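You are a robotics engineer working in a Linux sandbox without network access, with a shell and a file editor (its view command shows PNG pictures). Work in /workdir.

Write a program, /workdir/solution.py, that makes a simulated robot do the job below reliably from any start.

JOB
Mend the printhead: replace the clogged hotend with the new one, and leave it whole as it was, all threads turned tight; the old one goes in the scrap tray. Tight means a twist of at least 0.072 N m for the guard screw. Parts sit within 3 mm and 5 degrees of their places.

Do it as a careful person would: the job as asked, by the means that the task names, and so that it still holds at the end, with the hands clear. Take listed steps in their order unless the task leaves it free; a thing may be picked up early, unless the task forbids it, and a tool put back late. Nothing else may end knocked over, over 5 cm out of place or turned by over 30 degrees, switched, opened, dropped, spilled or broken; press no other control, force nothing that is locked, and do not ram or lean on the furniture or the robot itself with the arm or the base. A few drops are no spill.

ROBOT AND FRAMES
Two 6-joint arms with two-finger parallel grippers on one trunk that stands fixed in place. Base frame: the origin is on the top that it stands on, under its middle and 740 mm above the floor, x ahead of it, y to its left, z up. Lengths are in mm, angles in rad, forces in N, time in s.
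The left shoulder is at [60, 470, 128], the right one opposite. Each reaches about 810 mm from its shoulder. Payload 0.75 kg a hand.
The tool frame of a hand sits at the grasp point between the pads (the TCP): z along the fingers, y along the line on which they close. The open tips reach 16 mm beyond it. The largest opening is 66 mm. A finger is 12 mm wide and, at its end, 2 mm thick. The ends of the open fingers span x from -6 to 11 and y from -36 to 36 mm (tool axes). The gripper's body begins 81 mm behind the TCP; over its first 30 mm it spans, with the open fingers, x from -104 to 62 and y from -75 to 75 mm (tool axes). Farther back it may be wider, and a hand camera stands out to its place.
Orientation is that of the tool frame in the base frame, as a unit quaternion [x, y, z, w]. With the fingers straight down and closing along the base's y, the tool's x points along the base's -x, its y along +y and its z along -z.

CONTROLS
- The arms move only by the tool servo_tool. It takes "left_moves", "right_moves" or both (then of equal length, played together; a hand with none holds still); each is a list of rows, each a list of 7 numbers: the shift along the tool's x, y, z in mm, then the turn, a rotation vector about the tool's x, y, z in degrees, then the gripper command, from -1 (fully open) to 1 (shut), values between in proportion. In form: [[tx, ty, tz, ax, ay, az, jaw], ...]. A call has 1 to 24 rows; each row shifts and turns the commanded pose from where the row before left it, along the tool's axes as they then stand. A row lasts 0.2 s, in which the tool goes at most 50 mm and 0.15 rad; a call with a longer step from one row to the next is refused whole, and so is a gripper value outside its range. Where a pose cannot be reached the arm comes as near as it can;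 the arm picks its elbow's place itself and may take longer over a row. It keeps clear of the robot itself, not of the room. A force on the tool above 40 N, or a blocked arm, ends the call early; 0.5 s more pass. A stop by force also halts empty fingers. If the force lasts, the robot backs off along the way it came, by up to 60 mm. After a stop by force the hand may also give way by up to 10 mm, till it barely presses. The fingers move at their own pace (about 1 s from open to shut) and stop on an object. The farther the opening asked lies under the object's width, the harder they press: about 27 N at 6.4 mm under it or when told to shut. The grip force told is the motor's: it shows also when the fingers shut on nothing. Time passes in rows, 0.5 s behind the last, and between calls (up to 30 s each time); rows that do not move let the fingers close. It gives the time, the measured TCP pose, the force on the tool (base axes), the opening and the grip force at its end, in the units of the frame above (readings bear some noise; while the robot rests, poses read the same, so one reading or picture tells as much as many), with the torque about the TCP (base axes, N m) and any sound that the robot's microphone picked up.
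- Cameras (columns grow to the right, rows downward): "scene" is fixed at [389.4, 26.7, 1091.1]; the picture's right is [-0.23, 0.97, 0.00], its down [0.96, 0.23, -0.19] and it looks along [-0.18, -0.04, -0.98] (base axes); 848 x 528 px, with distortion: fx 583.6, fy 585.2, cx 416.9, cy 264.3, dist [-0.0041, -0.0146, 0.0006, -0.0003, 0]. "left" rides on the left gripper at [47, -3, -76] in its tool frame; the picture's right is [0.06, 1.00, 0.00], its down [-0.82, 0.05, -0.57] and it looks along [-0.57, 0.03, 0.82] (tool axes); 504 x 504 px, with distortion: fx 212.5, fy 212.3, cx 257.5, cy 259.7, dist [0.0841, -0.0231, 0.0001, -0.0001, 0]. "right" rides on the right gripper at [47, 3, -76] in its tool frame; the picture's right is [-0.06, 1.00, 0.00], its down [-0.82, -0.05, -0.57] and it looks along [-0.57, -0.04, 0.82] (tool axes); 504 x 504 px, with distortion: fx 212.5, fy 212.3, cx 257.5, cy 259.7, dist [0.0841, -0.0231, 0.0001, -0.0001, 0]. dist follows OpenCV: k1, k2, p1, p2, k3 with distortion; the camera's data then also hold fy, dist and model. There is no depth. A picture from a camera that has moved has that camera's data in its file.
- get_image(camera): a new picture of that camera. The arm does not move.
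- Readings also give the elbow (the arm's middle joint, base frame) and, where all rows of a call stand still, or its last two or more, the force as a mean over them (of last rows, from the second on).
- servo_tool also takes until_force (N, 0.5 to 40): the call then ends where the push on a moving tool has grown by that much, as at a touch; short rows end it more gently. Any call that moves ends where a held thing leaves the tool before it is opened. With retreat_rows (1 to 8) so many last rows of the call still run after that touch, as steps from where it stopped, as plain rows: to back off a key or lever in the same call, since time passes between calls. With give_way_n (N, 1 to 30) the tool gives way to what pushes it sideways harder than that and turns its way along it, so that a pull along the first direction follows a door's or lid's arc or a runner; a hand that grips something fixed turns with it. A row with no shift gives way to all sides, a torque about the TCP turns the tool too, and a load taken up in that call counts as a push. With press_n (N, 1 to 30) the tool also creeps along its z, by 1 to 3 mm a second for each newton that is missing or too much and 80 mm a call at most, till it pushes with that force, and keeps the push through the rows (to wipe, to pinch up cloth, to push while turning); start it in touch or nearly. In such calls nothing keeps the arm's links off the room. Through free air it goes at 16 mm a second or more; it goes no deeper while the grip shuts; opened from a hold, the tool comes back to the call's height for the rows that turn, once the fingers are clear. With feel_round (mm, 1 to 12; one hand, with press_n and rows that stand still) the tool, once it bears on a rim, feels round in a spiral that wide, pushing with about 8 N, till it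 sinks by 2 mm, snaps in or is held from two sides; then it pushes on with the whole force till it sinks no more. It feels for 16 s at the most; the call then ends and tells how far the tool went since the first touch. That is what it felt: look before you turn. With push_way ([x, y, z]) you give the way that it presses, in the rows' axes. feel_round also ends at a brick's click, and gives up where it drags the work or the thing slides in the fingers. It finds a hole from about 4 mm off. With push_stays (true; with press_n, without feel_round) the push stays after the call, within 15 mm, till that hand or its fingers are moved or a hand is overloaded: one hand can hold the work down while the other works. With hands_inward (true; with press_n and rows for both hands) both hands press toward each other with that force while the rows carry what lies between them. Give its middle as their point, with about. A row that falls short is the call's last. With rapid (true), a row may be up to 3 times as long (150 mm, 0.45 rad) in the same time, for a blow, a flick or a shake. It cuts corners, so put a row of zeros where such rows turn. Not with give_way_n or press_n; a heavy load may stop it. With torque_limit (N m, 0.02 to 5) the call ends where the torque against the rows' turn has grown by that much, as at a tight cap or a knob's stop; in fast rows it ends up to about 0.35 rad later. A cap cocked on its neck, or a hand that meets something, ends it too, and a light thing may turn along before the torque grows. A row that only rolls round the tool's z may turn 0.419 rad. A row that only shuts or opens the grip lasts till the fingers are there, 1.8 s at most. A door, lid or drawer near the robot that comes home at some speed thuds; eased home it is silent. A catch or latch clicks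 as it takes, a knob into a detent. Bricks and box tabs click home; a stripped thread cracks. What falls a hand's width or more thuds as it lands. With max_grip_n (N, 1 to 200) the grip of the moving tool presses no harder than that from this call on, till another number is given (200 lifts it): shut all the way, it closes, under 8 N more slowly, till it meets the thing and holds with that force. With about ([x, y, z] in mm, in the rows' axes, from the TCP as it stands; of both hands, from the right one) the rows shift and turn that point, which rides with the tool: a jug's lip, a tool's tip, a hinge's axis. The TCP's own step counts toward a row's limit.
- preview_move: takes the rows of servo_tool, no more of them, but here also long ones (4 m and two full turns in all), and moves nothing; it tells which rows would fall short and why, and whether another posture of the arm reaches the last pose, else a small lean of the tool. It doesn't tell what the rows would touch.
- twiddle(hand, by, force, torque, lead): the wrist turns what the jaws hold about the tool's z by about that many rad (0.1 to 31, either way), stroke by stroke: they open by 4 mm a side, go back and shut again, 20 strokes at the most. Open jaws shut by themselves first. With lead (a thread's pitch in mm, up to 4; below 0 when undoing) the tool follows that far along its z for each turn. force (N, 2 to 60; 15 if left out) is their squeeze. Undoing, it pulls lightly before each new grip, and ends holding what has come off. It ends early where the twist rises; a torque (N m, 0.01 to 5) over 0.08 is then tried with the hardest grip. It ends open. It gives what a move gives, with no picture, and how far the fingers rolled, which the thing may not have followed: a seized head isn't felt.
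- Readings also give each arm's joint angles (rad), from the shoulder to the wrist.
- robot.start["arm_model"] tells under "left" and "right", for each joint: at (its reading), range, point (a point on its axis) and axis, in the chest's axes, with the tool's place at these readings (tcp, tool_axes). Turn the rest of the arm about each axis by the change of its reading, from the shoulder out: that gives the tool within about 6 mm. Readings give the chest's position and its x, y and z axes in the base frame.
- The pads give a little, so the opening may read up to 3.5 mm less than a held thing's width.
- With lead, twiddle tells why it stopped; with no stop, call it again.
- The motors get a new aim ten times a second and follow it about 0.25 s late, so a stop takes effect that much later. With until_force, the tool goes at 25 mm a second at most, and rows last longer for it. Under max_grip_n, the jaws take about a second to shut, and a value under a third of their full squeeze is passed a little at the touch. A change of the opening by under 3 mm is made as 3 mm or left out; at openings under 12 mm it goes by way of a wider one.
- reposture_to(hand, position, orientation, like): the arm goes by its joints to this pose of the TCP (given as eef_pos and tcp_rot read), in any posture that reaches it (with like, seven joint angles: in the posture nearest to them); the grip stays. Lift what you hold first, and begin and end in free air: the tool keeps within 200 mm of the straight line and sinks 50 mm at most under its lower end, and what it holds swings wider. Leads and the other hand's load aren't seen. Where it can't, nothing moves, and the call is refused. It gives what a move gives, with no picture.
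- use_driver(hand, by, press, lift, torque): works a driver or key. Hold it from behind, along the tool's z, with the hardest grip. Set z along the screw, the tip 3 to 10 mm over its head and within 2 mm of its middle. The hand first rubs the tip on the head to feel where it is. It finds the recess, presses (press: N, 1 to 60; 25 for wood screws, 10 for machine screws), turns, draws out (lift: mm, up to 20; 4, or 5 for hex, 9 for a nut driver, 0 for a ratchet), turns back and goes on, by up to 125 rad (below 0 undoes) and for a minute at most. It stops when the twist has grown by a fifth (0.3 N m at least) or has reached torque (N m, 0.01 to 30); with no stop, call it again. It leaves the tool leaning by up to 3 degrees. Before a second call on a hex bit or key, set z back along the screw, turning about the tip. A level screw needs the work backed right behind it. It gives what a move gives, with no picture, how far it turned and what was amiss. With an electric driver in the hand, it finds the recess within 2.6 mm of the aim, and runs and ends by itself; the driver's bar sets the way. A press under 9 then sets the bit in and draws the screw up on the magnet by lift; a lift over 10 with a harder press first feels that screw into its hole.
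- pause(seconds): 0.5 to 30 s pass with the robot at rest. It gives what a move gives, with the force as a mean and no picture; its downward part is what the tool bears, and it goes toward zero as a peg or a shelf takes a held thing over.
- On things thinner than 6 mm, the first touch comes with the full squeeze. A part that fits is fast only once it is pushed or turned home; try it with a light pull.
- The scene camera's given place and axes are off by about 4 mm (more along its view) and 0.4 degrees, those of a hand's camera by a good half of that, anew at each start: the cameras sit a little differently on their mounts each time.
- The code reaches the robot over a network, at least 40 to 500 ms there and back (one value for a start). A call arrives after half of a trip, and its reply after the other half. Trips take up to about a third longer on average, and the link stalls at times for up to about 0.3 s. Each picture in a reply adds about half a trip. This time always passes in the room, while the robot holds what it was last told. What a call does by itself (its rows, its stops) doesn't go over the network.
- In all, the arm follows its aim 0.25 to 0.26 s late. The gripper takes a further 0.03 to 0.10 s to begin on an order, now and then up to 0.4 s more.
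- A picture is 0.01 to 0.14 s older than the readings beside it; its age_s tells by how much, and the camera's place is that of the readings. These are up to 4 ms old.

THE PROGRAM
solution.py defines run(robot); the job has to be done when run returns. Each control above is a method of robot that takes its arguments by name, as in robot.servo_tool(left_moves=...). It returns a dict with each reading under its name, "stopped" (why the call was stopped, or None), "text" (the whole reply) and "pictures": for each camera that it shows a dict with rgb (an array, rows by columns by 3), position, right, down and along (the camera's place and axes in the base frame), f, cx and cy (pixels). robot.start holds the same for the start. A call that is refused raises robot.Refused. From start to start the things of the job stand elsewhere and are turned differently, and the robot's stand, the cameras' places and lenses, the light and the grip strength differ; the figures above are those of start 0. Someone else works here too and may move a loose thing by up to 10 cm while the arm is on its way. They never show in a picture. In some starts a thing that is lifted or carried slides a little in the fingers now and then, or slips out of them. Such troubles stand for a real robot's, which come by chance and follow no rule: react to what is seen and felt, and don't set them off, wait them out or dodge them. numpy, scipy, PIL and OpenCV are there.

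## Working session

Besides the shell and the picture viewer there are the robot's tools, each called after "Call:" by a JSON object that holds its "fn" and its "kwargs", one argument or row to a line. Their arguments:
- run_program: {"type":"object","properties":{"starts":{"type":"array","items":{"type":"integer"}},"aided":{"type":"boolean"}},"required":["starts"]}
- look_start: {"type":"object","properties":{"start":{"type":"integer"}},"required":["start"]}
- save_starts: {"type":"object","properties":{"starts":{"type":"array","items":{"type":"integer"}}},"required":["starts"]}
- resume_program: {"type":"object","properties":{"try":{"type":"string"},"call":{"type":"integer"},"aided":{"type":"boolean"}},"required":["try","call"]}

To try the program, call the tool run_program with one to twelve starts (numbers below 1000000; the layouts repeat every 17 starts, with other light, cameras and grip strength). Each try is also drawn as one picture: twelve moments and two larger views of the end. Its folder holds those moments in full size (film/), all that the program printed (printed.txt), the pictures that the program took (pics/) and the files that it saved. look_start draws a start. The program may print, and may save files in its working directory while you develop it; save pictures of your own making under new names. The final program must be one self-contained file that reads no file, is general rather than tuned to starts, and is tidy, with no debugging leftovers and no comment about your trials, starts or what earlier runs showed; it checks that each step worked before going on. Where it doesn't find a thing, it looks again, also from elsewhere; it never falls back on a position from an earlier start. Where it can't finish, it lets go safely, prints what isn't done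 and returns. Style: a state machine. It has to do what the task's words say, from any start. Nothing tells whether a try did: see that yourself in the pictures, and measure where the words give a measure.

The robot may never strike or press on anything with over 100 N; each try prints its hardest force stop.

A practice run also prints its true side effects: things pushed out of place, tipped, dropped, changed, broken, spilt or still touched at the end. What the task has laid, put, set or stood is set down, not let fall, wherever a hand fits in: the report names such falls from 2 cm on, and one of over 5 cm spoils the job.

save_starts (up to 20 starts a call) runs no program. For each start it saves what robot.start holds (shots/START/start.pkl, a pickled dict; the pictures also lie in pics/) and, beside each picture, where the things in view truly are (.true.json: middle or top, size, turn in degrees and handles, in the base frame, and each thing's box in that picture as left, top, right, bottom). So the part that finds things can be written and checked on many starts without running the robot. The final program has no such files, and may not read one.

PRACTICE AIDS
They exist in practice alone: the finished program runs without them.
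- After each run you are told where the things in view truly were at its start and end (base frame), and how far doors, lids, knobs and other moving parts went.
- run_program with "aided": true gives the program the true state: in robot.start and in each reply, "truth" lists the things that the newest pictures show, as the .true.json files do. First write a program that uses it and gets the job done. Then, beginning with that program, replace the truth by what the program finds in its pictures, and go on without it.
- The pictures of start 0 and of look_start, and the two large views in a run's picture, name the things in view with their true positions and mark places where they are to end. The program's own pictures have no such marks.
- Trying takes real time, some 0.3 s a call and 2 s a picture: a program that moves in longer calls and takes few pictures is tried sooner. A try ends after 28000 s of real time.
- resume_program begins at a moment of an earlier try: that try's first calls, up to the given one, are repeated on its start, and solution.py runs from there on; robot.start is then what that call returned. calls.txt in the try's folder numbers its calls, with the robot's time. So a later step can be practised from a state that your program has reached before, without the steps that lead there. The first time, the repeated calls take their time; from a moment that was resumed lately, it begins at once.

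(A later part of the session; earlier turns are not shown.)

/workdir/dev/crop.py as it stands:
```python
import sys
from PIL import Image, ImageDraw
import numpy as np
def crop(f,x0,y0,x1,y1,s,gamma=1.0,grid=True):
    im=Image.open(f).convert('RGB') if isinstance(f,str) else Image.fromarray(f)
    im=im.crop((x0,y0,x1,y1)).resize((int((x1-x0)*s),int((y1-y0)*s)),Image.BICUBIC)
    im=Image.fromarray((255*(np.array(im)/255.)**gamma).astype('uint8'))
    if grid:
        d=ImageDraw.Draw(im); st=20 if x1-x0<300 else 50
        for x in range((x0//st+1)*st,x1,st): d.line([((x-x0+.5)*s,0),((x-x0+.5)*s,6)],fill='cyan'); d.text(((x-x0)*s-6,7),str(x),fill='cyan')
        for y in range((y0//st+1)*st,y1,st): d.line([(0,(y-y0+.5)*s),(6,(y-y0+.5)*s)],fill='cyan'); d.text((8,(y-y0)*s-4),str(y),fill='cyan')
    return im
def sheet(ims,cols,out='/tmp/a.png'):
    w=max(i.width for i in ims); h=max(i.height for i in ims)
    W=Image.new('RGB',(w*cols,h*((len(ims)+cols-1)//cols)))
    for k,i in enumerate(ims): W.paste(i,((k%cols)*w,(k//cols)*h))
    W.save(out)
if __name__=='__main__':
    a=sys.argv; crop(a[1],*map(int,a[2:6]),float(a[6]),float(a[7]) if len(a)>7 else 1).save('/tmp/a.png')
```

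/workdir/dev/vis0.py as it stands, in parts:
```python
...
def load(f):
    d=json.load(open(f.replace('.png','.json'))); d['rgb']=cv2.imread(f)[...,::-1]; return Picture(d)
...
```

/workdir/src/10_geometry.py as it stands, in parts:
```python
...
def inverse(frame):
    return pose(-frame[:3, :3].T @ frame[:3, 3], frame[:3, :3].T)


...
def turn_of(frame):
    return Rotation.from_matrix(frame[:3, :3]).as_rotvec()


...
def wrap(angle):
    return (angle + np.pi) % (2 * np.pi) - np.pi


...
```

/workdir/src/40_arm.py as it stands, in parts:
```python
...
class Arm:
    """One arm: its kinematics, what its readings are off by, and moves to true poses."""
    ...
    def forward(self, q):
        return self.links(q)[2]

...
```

Call:
{"fn": "resume_program", "kwargs": {
  "try": "015_start2",
  "call": 83,
  "aided": true
}}

```text
start 2: the program ran to its end; ended at 136 s after 20 calls; force stops 0; side effects: ph drivers power is still touched; picture: runs/017_start2/film.png
truly, at the start (base frame, mm): new hotend middle [41.0, -123.0, 11.0], turned -133.0 degrees; neck clamp middle [181.0, 70.0, 35.0], turned -90.0 degrees; fan duct middle [162.0, 70.0, 29.0], turned -90.0 degrees; small fan middle [159.0, 70.0, 49.0], turned -90.0 degrees; fan guard middle [162.0, 70.0, 53.0], turned -90.0 degrees; guard screw middle [181.0, 40.0, 54.0], turned -90.0 degrees; clogged hotend middle [156.0, 70.0, 23.0], turned -90.0 degrees; scrap tray top [68.0, -275.0, 4.0], turned -90.0 degrees; electric cross screwdriver middle [247.0, -191.0, 159.0], turned -111.0 degrees; cross screwdriver middle [276.0, -113.0, 101.0], turned -111.0 degrees; way bar (green end pushed in: it drives in; red: o middle [252.0, -193.0, 108.0], slid to -5.0 (shut -5.0,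 open 5.0); leaflet middle [482.0, 96.0, 133.0], turned -84.0 degrees; tool block middle [261.0, -151.0, 35.0], turned -111.0 degrees; printhead carriage middle [188.0, 70.0, 30.0], turned -90.0 degrees; scrap tray middle [68.0, -275.0, 13.0], turned -90.0 degrees
truly, at the end (base frame, mm): new hotend middle [41.0, -123.0, 11.0], turned -133.0 degrees; fan duct middle [162.0, 70.0, 29.0], turned -90.0 degrees; small fan middle [159.0, 70.0, 49.0], turned -90.0 degrees; fan guard middle [162.0, 70.0, 53.0], turned -90.0 degrees; guard screw middle [181.0, 100.0, 54.0], turned -90.0 degrees; guard screw middle [181.0, 40.0, 54.0], turned -90.0 degrees; clogged hotend middle [156.0, 70.0, 23.0], turned -90.0 degrees; scrap tray top [68.0, -275.0, 4.0], turned -90.0 degrees; electric cross screwdriver middle [183.0, 39.0, 254.0], turned -101.0 degrees; way bar (green end pushed in: it drives in; red: o middle [178.0, 40.0, 203.0], slid to 5.0 (shut -5.0, open 5.0); electric cross screwdriver shaft middle [183.0, 39.0, 150.0], turned to -0.0 degrees (shut 0.0, open 360.0); printhead carriage middle [188.0, 70.0, 30.0], turned -90.0 degrees; cross screwdriver middle [275.0, -114.0, 101.0], turned -111.0 degrees; leaflet middle [482.0, 96.0, 133.0], turned -84.0 degrees; screw block middle [48.0, 240.0, 7.0], turned -90.0 degrees; tool block middle [260.0, -154.0, 35.0], turned -111.0 degrees
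truly, parts that move: way bar (green end pushed in: it drives in; red: o slides from -5 (shut) to 5 (open) mm: -5 at the start, -5 to 5 on the way, 5 at the end; electric cross screwdriver shaft turns from 0 (shut) to 360 (open) degrees: -0 at the start, -0 to -0 on the way, -0 at the end
[86] pre: t=115 tip [196.5   88.25 229.57] z [-11.06 -52.73] yaw 108.7 F [ 5.2 -4.6  0.2] Tz -0.12 op 66.0 0.0  
[ 0.8  -0.26  2.28  1.49  0.87 -1.66]
locate [ 0.54 -3.45  2.04  2.76  0.38  2.43] +- [0.24 0.36 0.09 0.39 0.14 0.85] [111] [125]
locate [ 0.1   0.95  0.59 -0.77  0.02 -0.2 ] +- [0.17 0.23 0.11 0.24 0.13 0.6 ] [95] [118]
   scr [181.0, 100.0, 54.0] -90.0   scr [181.0, 40.0, 54.0] -90.0   bar -5.0   tip [180.0, 40.0, 99.0] [0.0, 0.0, 1.0] turn -0.0
CK bar 92
[93] squeeze: t=124 tip [181.97  31.19 212.58] z [ -9.16 -52.36] yaw 107.5 F [-2.1  4.9 -0.5] Tz -0.21 op 47.6 2.4  
   scr [181.0, 100.0, 54.0] -90.0   scr [181.0, 40.0, 54.0] -90.0   bar 5.0   tip [184.0, 38.0, 100.0] [0.0, 0.0, 1.0] turn -0.0
[94] squeeze: t=125 tip [182.48  30.95 213.03] z [ -9.1  -52.42] yaw 106.5 F [-1.5  3.7  1.2] Tz 0.07 op 46.8 7.8  
   scr [181.0, 100.0, 54.0] -90.0   scr [181.0, 40.0, 54.0] -90.0   bar 5.0   tip [184.0, 38.0, 100.0] [0.0, 0.0, 1.0] turn -0.0
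[95] squeeze: t=126 tip [182.51  30.81 213.09] z [ -8.96 -52.49] yaw 106.4 F [-2.3  2.8  0.2] Tz 0.05 op 46.8 12.4  
   scr [181.0, 100.0, 54.0] -90.0   scr [181.0, 40.0, 54.0] -90.0   bar 5.0   tip [184.0, 38.0, 100.0] [0.0, 0.0, 1.0] turn -0.0
[96] squeeze: t=127 tip [182.79  30.83 212.86] z [ -9.03 -52.46] yaw 106.5 F [-2.4  2.8  0. ] Tz 0.12 op 46.3 32.8  
   scr [181.0, 100.0, 54.0] -90.0   scr [181.0, 40.0, 54.0] -90.0   bar 5.0   tip [184.0, 38.0, 100.0] [0.0, 0.0, 1.0] turn -0.0
   scr [181.0, 100.0, 54.0] -90.0   scr [181.0, 40.0, 54.0] -90.0   bar 5.0   tip [184.0, 39.0, 100.0] [0.0, 0.0, 1.0] turn -0.0
locate [-0.13 -0.11 -0.15 -0.1   0.03 -0.11] +- [0.13 0.1  0.07 0.2  0.08 0.49] [52] [66]
CK sw 103
```

```bash
cd /workdir && python3 - <<'E'
import sys; sys.path.insert(0,'dev')
from crop import *
sheet([crop(f'runs/017_start2/s_{k}.png',52,100,452,500,0.95,0.7) for k in 'prst'],4)
E
```

```text
(no output)
```

View /tmp/a.png

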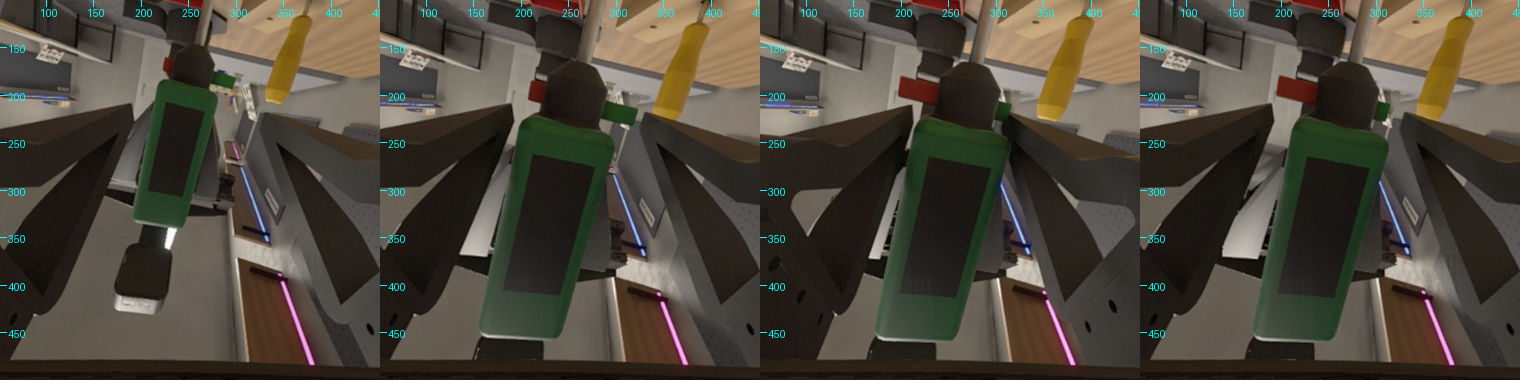

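```bash
cd /workdir
python3 - <<'E'
exec(open('/workdir/dev/sn.py').read())
import pickle
s=pickle.load(open('/workdir/shots/2/start.pkl','rb'))
class R: start=s
G=pickle.load(open('/workdir/runs/016_start2/gaps.pkl','rb'))
rows=[]
for side,c,q,w,T in G:
    a=Arm(R,side); F=a.forward(q)
    J=np.column_stack([np.r_[(a.forward(q+d)-F)[:3,3]/1000,F[:3,:3]@turn_of(inverse(F)@a.forward(q+d))] for d in np.eye(6)*1e-5])*1e5
    rows.append((side,wrap(c-q),J.T@w))
g=np.array([r[1] for r in rows]); t=np.array([r[2] for r in rows])
print(np.c_[g*1e3,t][-22:])
for j in range(6):
    k,b=np.polyfit(g[:,j],t[:,j],1); print(j,'kp %.1f off %.2f resid %.3f gap range %.1f %.1f'%(k,b,np.std(t[:,j]-k*g[:,j]-b),g[:,j].min()*1e3,g[:,j].max()*1e3))
print(J.T@[0,0,1,0,0,0])
E
```

```text
[[ -3.47 -13.18  -9.63  16.87  -9.34 -10.41   0.07   2.22   0.87   0.01   0.05  -0.01]
 [ -3.74   6.01  -9.73  15.04   2.36  -5.79   0.26  -0.37   0.02  -0.02   0.1   -0.01]
 [ -7.01   3.61 -19.04  20.3   -8.2  -10.62   0.51   1.35   3.72  -0.     2.19  -0.01]
 [ -4.18   4.27 -21.08  21.59  -4.12 -14.59   0.48   0.92   2.67  -0.05   1.72  -0.08]
 [ -3.48   5.75 -22.64  18.66  -3.94 -10.03  -0.23   0.35   1.92  -0.2    1.41  -0.06]
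 [ -2.01   6.58 -22.93  12.05  -5.41  -3.36  -0.05   0.98   3.78  -0.14   2.32  -0.05]
 [ -3.7    3.34 -19.95  17.9   -4.12  -9.45  -0.3    1.79   4.67  -0.09   2.28   0.01]
 [ -5.     4.23 -14.09  21.62 -11.38 -11.91  -0.6    0.69   3.26  -0.16   2.     0.02]
 [ -5.06   5.1   -8.82  22.23 -17.5  -12.69   0.44  -0.21   1.58   0.06   1.47  -0.03]
 [ -4.8    5.59  -5.28  21.88 -15.82 -14.03  -0.32  -0.92   0.64  -0.24   1.1   -0.13]
 [ -4.13   5.4    0.31  20.14 -18.11 -11.28   0.13  -1.73  -0.89   0.06   0.36   0.02]
 [ -5.19   6.68   1.78  23.06 -13.58 -15.75  -0.38  -1.82  -1.57  -0.11  -0.08  -0.02]
 [ -5.6    7.64   5.53  24.27 -15.17 -18.78  -0.31  -2.63  -1.81  -0.14  -0.06  -0.1 ]
 [ -5.82   9.28   8.32  25.37 -14.94 -18.5   -0.09  -3.29  -3.2    0.03  -0.76   0.  ]
 [ -5.89  10.4    6.61  24.3   -8.1  -18.21   0.28  -3.87  -2.95   0.07  -0.46  -0.01]
 [ -5.95  11.24  10.38  23.52  -6.46 -18.28   0.31  -3.79  -3.47   0.09  -0.85  -0.01]
 [ -6.47  13.33  12.1   25.22  -2.49 -20.24   0.33  -5.09  -4.58   0.12  -1.24   0.03]
 [ -6.36  15.2   14.77  24.21  -0.79 -19.99   0.71  -5.41  -5.18   0.28  -1.52   0.11]
 [ -5.53  15.8   19.27  21.48   2.92 -17.87  -0.05  -6.11  -6.01   0.07  -1.91   0.05]
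 [ -7.28  18.93  21.96  27.13   4.89 -26.7    0.1   -5.78  -5.96   0.19  -1.99   0.14]
 [ -6.39  22.54  24.22  23.05   5.28 -20.72  -0.03  -6.49  -6.31   0.15  -2.05   0.1 ]
 [ -6.89  -4.   -23.89  22.01   1.5   -7.6    0.02   2.85   4.82  -0.1    2.24  -0.06]]
0 kp -52.4 off -0.24 resid 0.360 gap range -9.8 0.0
1 kp -247.1 off -0.03 resid 1.479 gap range -15.6 22.5
2 kp -233.4 off -1.19 resid 0.845 gap range -23.9 24.2
3 kp 11.5 off -0.24 resid 0.132 gap range 12.1 27.1
4 kp -76.0 off -0.25 resid 1.259 gap range -18.1 5.3
5 kp -6.0 off -0.08 resid 0.061 gap range -26.7 -3.4
[ 0.   -0.53 -0.43  0.   -0.13  0.  ]
```

```bash
cd /workdir && ls -la . src dev runs | head -120
```

```text
.:
total 80
drwxr-xr-x  9 agent agent  4096 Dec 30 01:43 .
drwxr-xr-x 22 root  root   4096 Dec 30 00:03 ..
drwxr-xr-x  2 agent agent  4096 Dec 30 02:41 __pycache__
drwxr-xr-x  2 agent agent  4096 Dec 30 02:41 dev
drwxr-xr-x  2 agent agent  4096 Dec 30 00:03 pics
drwxr-xr-x 18 agent agent  4096 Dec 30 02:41 runs
drwxr-xr-x 19 agent agent  4096 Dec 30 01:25 shots
-rw-r--r--  1 agent agent   849 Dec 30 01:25 show.py
-rw-r--r--  1 agent agent 34149 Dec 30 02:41 solution.py
drwxr-xr-x  2 agent agent  4096 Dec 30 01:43 src
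drwxr-xr-x  3 agent agent  4096 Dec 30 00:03 start0

dev:
total 96
drwxr-xr-x 2 agent agent 4096 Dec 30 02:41 .
drwxr-xr-x 9 agent agent 4096 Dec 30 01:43 ..
-rw-r--r-- 1 agent agent 3715 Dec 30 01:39 ba0.py
-rw-r--r-- 1 agent agent 3695 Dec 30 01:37 ba_f.py
-rw-r--r-- 1 agent agent 2043 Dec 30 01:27 base0.py
-rw-r--r-- 1 agent agent 1090 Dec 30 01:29 crop.py
-rw-r--r-- 1 agent agent 1860 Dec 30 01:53 dbg.py
-rw-r--r-- 1 agent agent  726 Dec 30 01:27 e1.py
-rw-r--r-- 1 agent agent 1375 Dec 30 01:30 e2.py
-rw-r--r-- 1 agent agent 2251 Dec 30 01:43 e3.py
-rw-r--r-- 1 agent agent 1017 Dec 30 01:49 e4.py
-rw-r--r-- 1 agent agent  771 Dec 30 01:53 e5.py
-rw-r--r-- 1 agent agent 1219 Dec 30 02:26 e6.py
-rw-r--r-- 1 agent agent 1476 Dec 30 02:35 e7.py
-rw-r--r-- 1 agent agent  772 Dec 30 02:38 e8.py
-rw-r--r-- 1 agent agent 1180 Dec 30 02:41 e9.py
-rw-r--r-- 1 agent agent 1093 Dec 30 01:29 kin.py
-rw-r--r-- 1 agent agent 1001 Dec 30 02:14 lay.py
-rwxr-xr-x 1 agent agent  108 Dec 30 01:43 mk.sh
-rw-r--r-- 1 agent agent  815 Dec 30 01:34 plot.py
-rw-r--r-- 1 agent agent 1737 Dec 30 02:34 sn.py
-rw-r--r-- 1 agent agent 2911 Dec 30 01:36 vis0.py
-rw-r--r-- 1 agent agent 4138 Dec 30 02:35 x.py

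runs:
total 72
drwxr-xr-x 18 agent agent 4096 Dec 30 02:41 .
drwxr-xr-x  9 agent agent 4096 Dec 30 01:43 ..
drwxr-xr-x  4 agent agent 4096 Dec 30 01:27 002_start2
drwxr-xr-x  4 agent agent 4096 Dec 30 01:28 003_start2
drwxr-xr-x  4 agent agent 4096 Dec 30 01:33 004_start2
drwxr-xr-x  4 agent agent 4096 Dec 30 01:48 005_start2
drwxr-xr-x  4 agent agent 4096 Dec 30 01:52 006_start2
drwxr-xr-x  4 agent agent 4096 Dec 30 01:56 007_start2
drwxr-xr-x  3 agent agent 4096 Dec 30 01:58 008_start2
drwxr-xr-x  4 agent agent 4096 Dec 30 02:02 009_start2
drwxr-xr-x  4 agent agent 4096 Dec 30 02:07 010_start2
drwxr-xr-x  4 agent agent 4096 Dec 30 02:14 011_start2
drwxr-xr-x  4 agent agent 4096 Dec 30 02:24 012_start2
drwxr-xr-x  4 agent agent 4096 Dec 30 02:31 013_start2
drwxr-xr-x  4 agent agent 4096 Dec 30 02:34 014_start2
drwxr-xr-x  4 agent agent 4096 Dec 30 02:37 015_start2
drwxr-xr-x  4 agent agent 4096 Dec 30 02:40 016_start2
drwxr-xr-x  4 agent agent 4096 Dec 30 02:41 017_start2

src:
total 40
drwxr-xr-x 2 agent agent  4096 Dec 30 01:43 .
drwxr-xr-x 9 agent agent  4096 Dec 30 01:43 ..
-rw-r--r-- 1 agent agent  1759 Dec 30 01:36 10_geometry.py
-rw-r--r-- 1 agent agent 11882 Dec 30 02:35 20_vision.py
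-rw-r--r-- 1 agent agent  3579 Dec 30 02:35 30_shapes.py
-rw-r--r-- 1 agent agent  9751 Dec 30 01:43 40_arm.py
```

```bash
cd /workdir && cat src/10_geometry.py src/20_vision.py
```

```text
import cv2
import numpy as np
from scipy.spatial.transform import Rotation

# --------------------------------------------------------------------------- geometry
# Poses are 4 x 4 matrices; lengths are in mm and angles in rad.

X, Y, Z = np.eye(3)
DEG = np.pi / 180


def pose(position=(0, 0, 0), turn=(0, 0, 0)):
    """A pose from a position and a rotation (a rotation vector or a matrix)."""
    out = np.eye(4)
    turn = np.asarray(turn, float)
    out[:3, :3] = turn if turn.ndim == 2 else cv2.Rodrigues(turn)[0]
    out[:3, 3] = position
    return out


def shift(x=0.0, y=0.0, z=0.0):
    return pose((x, y, z))


def spin(axis, angle):
    return pose(turn=np.asarray(axis, float) * angle)


def inverse(frame):
    return pose(-frame[:3, :3].T @ frame[:3, 3], frame[:3, :3].T)


def apply(frame, points):
    return np.asarray(points, float) @ frame[:3, :3].T + frame[:3, 3]


def turn_of(frame):
    return Rotation.from_matrix(frame[:3, :3]).as_rotvec()


def twist_of(frame):
    return np.r_[frame[:3, 3], turn_of(frame)]


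def from_twist(twist):
    return pose(twist[:3], twist[3:])


def yaw_of(frame):
    return np.arctan2(frame[1, 0], frame[0, 0])


def tilt_of(frame):
    return np.arccos(min(1.0, abs(frame[2, 2])))


def wrap(angle):
    return (angle + np.pi) % (2 * np.pi) - np.pi


def norm(vector):
    return float(np.linalg.norm(vector))


def unit(vectors):
    return vectors / (np.linalg.norm(vectors, axis=-1, keepdims=True) + 1e-12)


def flat(x, y, yaw=0.0, z=0.0):
    """The pose of a thing that stands level."""
    return pose((x, y, z), Z * yaw)


def downward(position, yaw):
    """A tool pose with the fingers straight down and the camera's side toward yaw."""
    return pose(position, Z * yaw) @ spin(X, np.pi)


# --------------------------------------------------------------------------- pictures and outlines
# A colour is a weighting of log(r, g, b) that is higher on a thing than around it, so that
# neither the light's strength nor its cast matters.

TEAL = (-1.0, 0.5, 0.5)
YELLOW = (0.3, 0.7, -1.0)
GREEN = (-0.6, 1.0, -0.4)
RED = (1.0, -0.7, -0.3)
BLUE = (-0.7, -0.3, 1.0)
ORANGE = (1.0, -0.4, -0.6)
PALE = (-0.7, 0.0, 1.0)
DARK = (-0.33, -0.33, -0.33)
BRIGHT = (0.33, 0.33, 0.33)


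def sample(image, pixels):
    """The image's values at sub-pixel places."""
    shape = pixels.shape[:-1]
    grid = pixels.reshape(shape[0], -1, 2).astype(np.float32)
    values = cv2.remap(image, grid[..., 0], grid[..., 1], cv2.INTER_LINEAR, borderMode=cv2.BORDER_REPLICATE)
    return values.reshape(shape + image.shape[2:])


class Picture:
    """A picture with its lens, the camera's pose as best known, and the part that fingers hide."""

    def __init__(self, data):
        self.rgb = np.asarray(data["rgb"], np.float32)[..., :3]
        self.log = np.log(cv2.GaussianBlur(self.rgb, (0, 0), 0.8) + 8)
        axes = np.column_stack([data["right"], data["down"], data["along"]])
        self.camera = pose(data["position"], Rotation.from_matrix(axes).as_matrix())
        self.focal = np.array([data["f"], data.get("fy", data["f"])], float)
        self.centre = np.array([data["cx"], data["cy"]], float)
        self.dist = np.array(data.get("dist", np.zeros(5)), float)
        self.clear = np.zeros(self.rgb.shape[:2], np.float32)
        self.clear[3:-3, 3:-3] = 1

    def project(self, points):
        """Pixels of points given in the camera's frame."""
        plane = points[..., :2] / np.maximum(points[..., 2:], 1e-3)
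        x, y = plane[..., 0], plane[..., 1]
        r2 = np.minimum(x * x + y * y, 3.2)
        k1, k2, p1, p2, k3 = self.dist
        gain = 1 + r2 * (k1 + r2 * (k2 + r2 * k3))
        bent = [x * gain + 2 * p1 * x * y + p2 * (r2 + 2 * x * x), y * gain + p1 * (r2 + 2 * y * y) + 2 * p2 * x * y]
        return np.clip(np.stack(bent, -1) * self.focal + self.centre, -5000, 5000)

    def pixels(self, points):
        """Pixels of points given in the base frame."""
        return self.project(apply(inverse(self.camera), points))

    def rays(self, pixels):
        """Unit rays, in the base frame, through pixels."""
        lens = np.array([[self.focal[0], 0, self.centre[0]], [0, self.focal[1], self.centre[1]], [0, 0, 1]])
        plane = cv2.undistortPoints(np.asarray(pixels, float).reshape(-1, 1, 2), lens, self.dist).reshape(-1, 2)
        return unit(np.c_[plane, np.ones(len(plane))]) @ self.camera[:3, :3].T

    def on_level(self, pixels, height):
        """Where the rays through pixels meet a level plane."""
        rays = self.rays(pixels)
        return self.camera[:3, 3] + rays * ((height - self.camera[2, 3]) / np.minimum(rays[:, 2:], -0.02))

    def shows(self, points):
        """Which points of the base frame lie in the picture, clear of the fingers."""
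        return sample(self.clear, self.pixels(points)) > 0.99


def rectangle(x0, x1, y0, y1, step=5.0, margin=3.0):
    """Points round a rectangle, with their outward directions."""
    xs = np.linspace(x0 + margin, x1 - margin, max(2, int((x1 - x0 - 2 * margin) / step) + 1))
    ys = np.linspace(y0 + margin, y1 - margin, max(2, int((y1 - y0 - 2 * margin) / step) + 1))
    return np.array([(x1, y, 1, 0) for y in ys] + [(x0, y, -1, 0) for y in ys]
                    + [(x, y1, 0, 1) for x in xs] + [(x, y0, 0, -1) for x in xs], float)


def circle(x, y, radius, count=12):
    angles = (np.arange(count) + 0.5) * 2 * np.pi / count
    out = np.c_[np.cos(angles), np.sin(angles)]
    return np.c_[out * radius + (x, y), out]


def hole(ring):
    return ring * (1, 1, -1, -1)


def edges(points, outward, along, colour):
    """Rows of edge samples: point, direction off the thing, direction along the edge, colour."""
    return np.hstack([np.broadcast_to(part, np.shape(points)) for part in (points, outward, along, colour)])


def outline(ring, low, high, eye, colour):
    """The outline of an upright prism as seen from eye; a foot or top given as None is left out."""
    facing = ((eye[:2] - ring[:, :2]) * ring[:, 2:]).sum(1) > 0
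    height = np.where(facing, np.nan if low is None else low, np.nan if high is None else high)
    ring, height = ring[~np.isnan(height)], height[~np.isnan(height)]
    outward = np.c_[ring[:, 2:], np.zeros(len(ring))]
    return edges(np.c_[ring[:, :2], height], outward, np.cross(outward, Z), colour)


def silhouette(box, radius, eye, colour, step=4.0):
    """The outline, as seen from eye, of a box (x0, x1, y0, y1, z0, z1) whose edges are rounded."""
    core = np.reshape(box, (3, 2)) + (radius, -radius)
    rows = [np.zeros((0, 12))]
    for run, first, second in ((0, 1, 2), (1, 2, 0), (2, 0, 1)):
        low, high = core[run]
        count = int((high - low) / step)
        for a, b in ((0, 0), (0, 1), (1, 0), (1, 1)):
            out_a, out_b = np.eye(3)[first] * (2 * a - 1), np.eye(3)[second] * (2 * b - 1)
            points = np.zeros((count, 3))
            points[:, run] = low + (np.arange(count) + 0.5) * (high - low) / max(count, 1)
            points[:, first], points[:, second] = core[first, a], core[second, b]
            normal = unit(np.cross(np.eye(3)[run], points - eye))
            normal *= np.where(normal @ (out_a + out_b) < 0, -1, 1)[:, None]
            on_rim = (normal @ out_a > -0.03) & (normal @ out_b > -0.03)
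            rows.append(edges(points + radius * normal, normal, np.eye(3)[run], colour)[on_rim])
    return np.vstack(rows)


class Shape:
    """A thing's look: edges(eye) gives its edge samples, boxes (x0, x1, y0, y1, z0, z1) what it hides."""

    def __init__(self, edges_from, boxes=()):
        self.edges = edges_from
        self.boxes = np.array(boxes, float).reshape(-1, 3, 2)

    def hides(self, points, eye):
        if not len(self.boxes):
            return np.zeros(len(points), bool)
        way = eye - points
        way[np.abs(way) < 1e-6] = 1e-6
        cuts = (self.boxes[:, None] - points[None, :, :, None]) / way[None, :, :, None]
        enter, leave = cuts.min(3).max(2), cuts.max(3).min(2)
        return ((enter < leave) & (leave > 0.03) & (enter < 1)).any(0)


def visible_edges(picture, placed):
    """For (shape, pose in the camera's frame) pairs: the edge samples of each that the picture can show."""
    eyes = [inverse(frame)[:3, 3] for _, frame in placed]
    found = []
    for (shape, frame), eye in zip(placed, eyes):
        rows = np.vstack(shape.edges(eye))
        if len(rows):
            points = apply(frame, rows[:, :3])
            shown = (sample(picture.clear, picture.project(points)) > 0.99) & (points[:, 2] > 10)
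            for (other, other_frame), other_eye in zip(placed, eyes):
                if other is not shape:
                    shown &= ~other.hides(apply(inverse(other_frame), points), other_eye)
            rows = rows[shown]
        found.append(rows)
    return found


def find_steps(picture, frame, rows, reach):
    """Looks across each edge sample for its step of colour: gives places, normals and which were found."""
    spot = picture.project(apply(frame, rows[:, :3]))
    along = unit(picture.project(apply(frame, rows[:, :3] + 0.1 * rows[:, 6:9])) - spot)
    outward = picture.project(apply(frame, rows[:, :3] + 0.1 * rows[:, 3:6])) - spot
    normal = along[:, ::-1] * (-1, 1)
    normal *= np.where((normal * outward).sum(1, keepdims=True) < 0, -1, 1)
    offsets = np.arange(-reach - 2, reach + 2.01, 0.5)
    across = spot[:, None] + normal[:, None] * offsets[:, None]
    profile = sum(sample(picture.rgb, across + along[:, None] * k) for k in (-1, 0, 1)) / 3
    feature = (np.log(profile + 8) * rows[:, None, 9:]).sum(2)
    steps = feature[:, 1:-7] - feature[:, 7:-1]
    every = np.arange(len(rows))
    best = (np.minimum(steps, 0.35) + 0.2 * steps - 0.06 * (offsets[4:-4] / reach) ** 2).argmax(1)
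    found = steps[every, best] > 0.12
    best += 4
    blend = (profile * unit(profile[every, best - 3] - profile[every, best + 3])[:, None]).sum(2)
    slope = blend[:, :-2] - blend[:, 2:]
    near = np.clip(best[:, None] - 1 + np.arange(-2, 3), 1, slope.shape[1] - 2)
    peak = near[every, slope[every[:, None], near].argmax(1)]
    before, at, after = (slope[every, peak + k] for k in (-1, 0, 1))
    offset = offsets[peak + 1] + 0.5 * np.clip(0.5 * (before - after) / np.minimum(before - 2 * at + after, -1e-3), -1, 1)
    return spot + normal * offset[:, None], normal, found


class Fit:
    """Fits the unknowns of a scene to a picture's edges.

    scene(x) lists (shape, pose in the camera's frame); x is expected within sigma of zero.
    Afterwards hits and shown count, for each shape, the edge samples that match and that are in view.
    """

    def __init__(self, picture, scene, sigma, reaches=(5, 3, 2, 1.5), start=None):
        self.sigma = np.asarray(sigma, float)
        self.x = np.zeros(len(sigma)) if start is None else np.array(start, float)
        for reach in reaches:
            self.refine(picture, scene, reach)
        self.share = self.hits / np.maximum(self.shown, 1)
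        self.spread = np.sqrt(np.diag(self.covariance))

    def refine(self, picture, scene, reach):
        placed = scene(self.x)
        groups = visible_edges(picture, placed)
        self.shown = np.array([len(rows) for rows in groups])
        self.hits = np.zeros(len(groups), int)
        self.covariance = np.diag(self.sigma ** 2)
        matches = []
        for index, rows in enumerate(groups):
            if len(rows):
                spot, normal, found = find_steps(picture, placed[index][1], rows, reach)
                if found.any():
                    matches.append((index, rows[found, :3], spot[found], normal[found]))
        if not matches:
            return

        def misses(x):
            frames = scene(x)
            return np.concatenate([((picture.project(apply(frames[index][1], points)) - spot) * normal).sum(1)
                                   for index, points, spot, normal in matches])

        miss = misses(self.x)
        nudges = np.diag(self.sigma * 1e-3)
        slopes = np.column_stack([misses(self.x + nudge) - miss for nudge in nudges]) * 1e3
        change, left = np.zeros(len(self.x)), miss
        for scale in np.geomspace(reach, max(0.35, reach / 6), 8):
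            weight = 1 / (1 + (left / scale) ** 2) ** 2 / 0.6 ** 2
            information = slopes.T @ (slopes * weight[:, None]) + np.eye(len(self.x))
            change = -np.linalg.solve(information, slopes.T @ (weight * miss) + self.x / self.sigma)
            left = miss + slopes @ change
        self.x = self.x + change * self.sigma
        self.covariance = np.linalg.inv(information) * np.outer(self.sigma, self.sigma)
        owner = np.concatenate([np.full(len(points), index) for index, points, _, _ in matches])
        self.hits = np.bincount(owner[np.abs(left) < 0.8], minlength=len(groups))


def contrast(picture, shape, frames, width):
    """How well the shape's colours stand out at each of some like poses (given in the camera's frame)."""
    frames = np.asarray(frames)
    rows = np.vstack(shape.edges(inverse(frames[len(frames) // 2])[:3, 3]))
    rows = rows[::1 + len(rows) // 120]
    turns, places = frames[:, :3, :3].transpose(0, 2, 1), frames[:, None, :3, 3]
    inner = picture.project((rows[:, :3] - width * rows[:, 3:6]) @ turns + places)
    outer = picture.project((rows[:, :3] + width * rows[:, 3:6]) @ turns + places)
    step = ((sample(picture.log, inner) - sample(picture.log, outer)) * rows[:, 9:]).sum(2)
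    return (np.clip(step, -0.15, 0.4) * sample(picture.clear, inner) * sample(picture.clear, outer)).mean(1)


def grid(*axes):
    return np.stack(np.meshgrid(*axes, indexing="ij"), -1).reshape(-1, len(axes))
```

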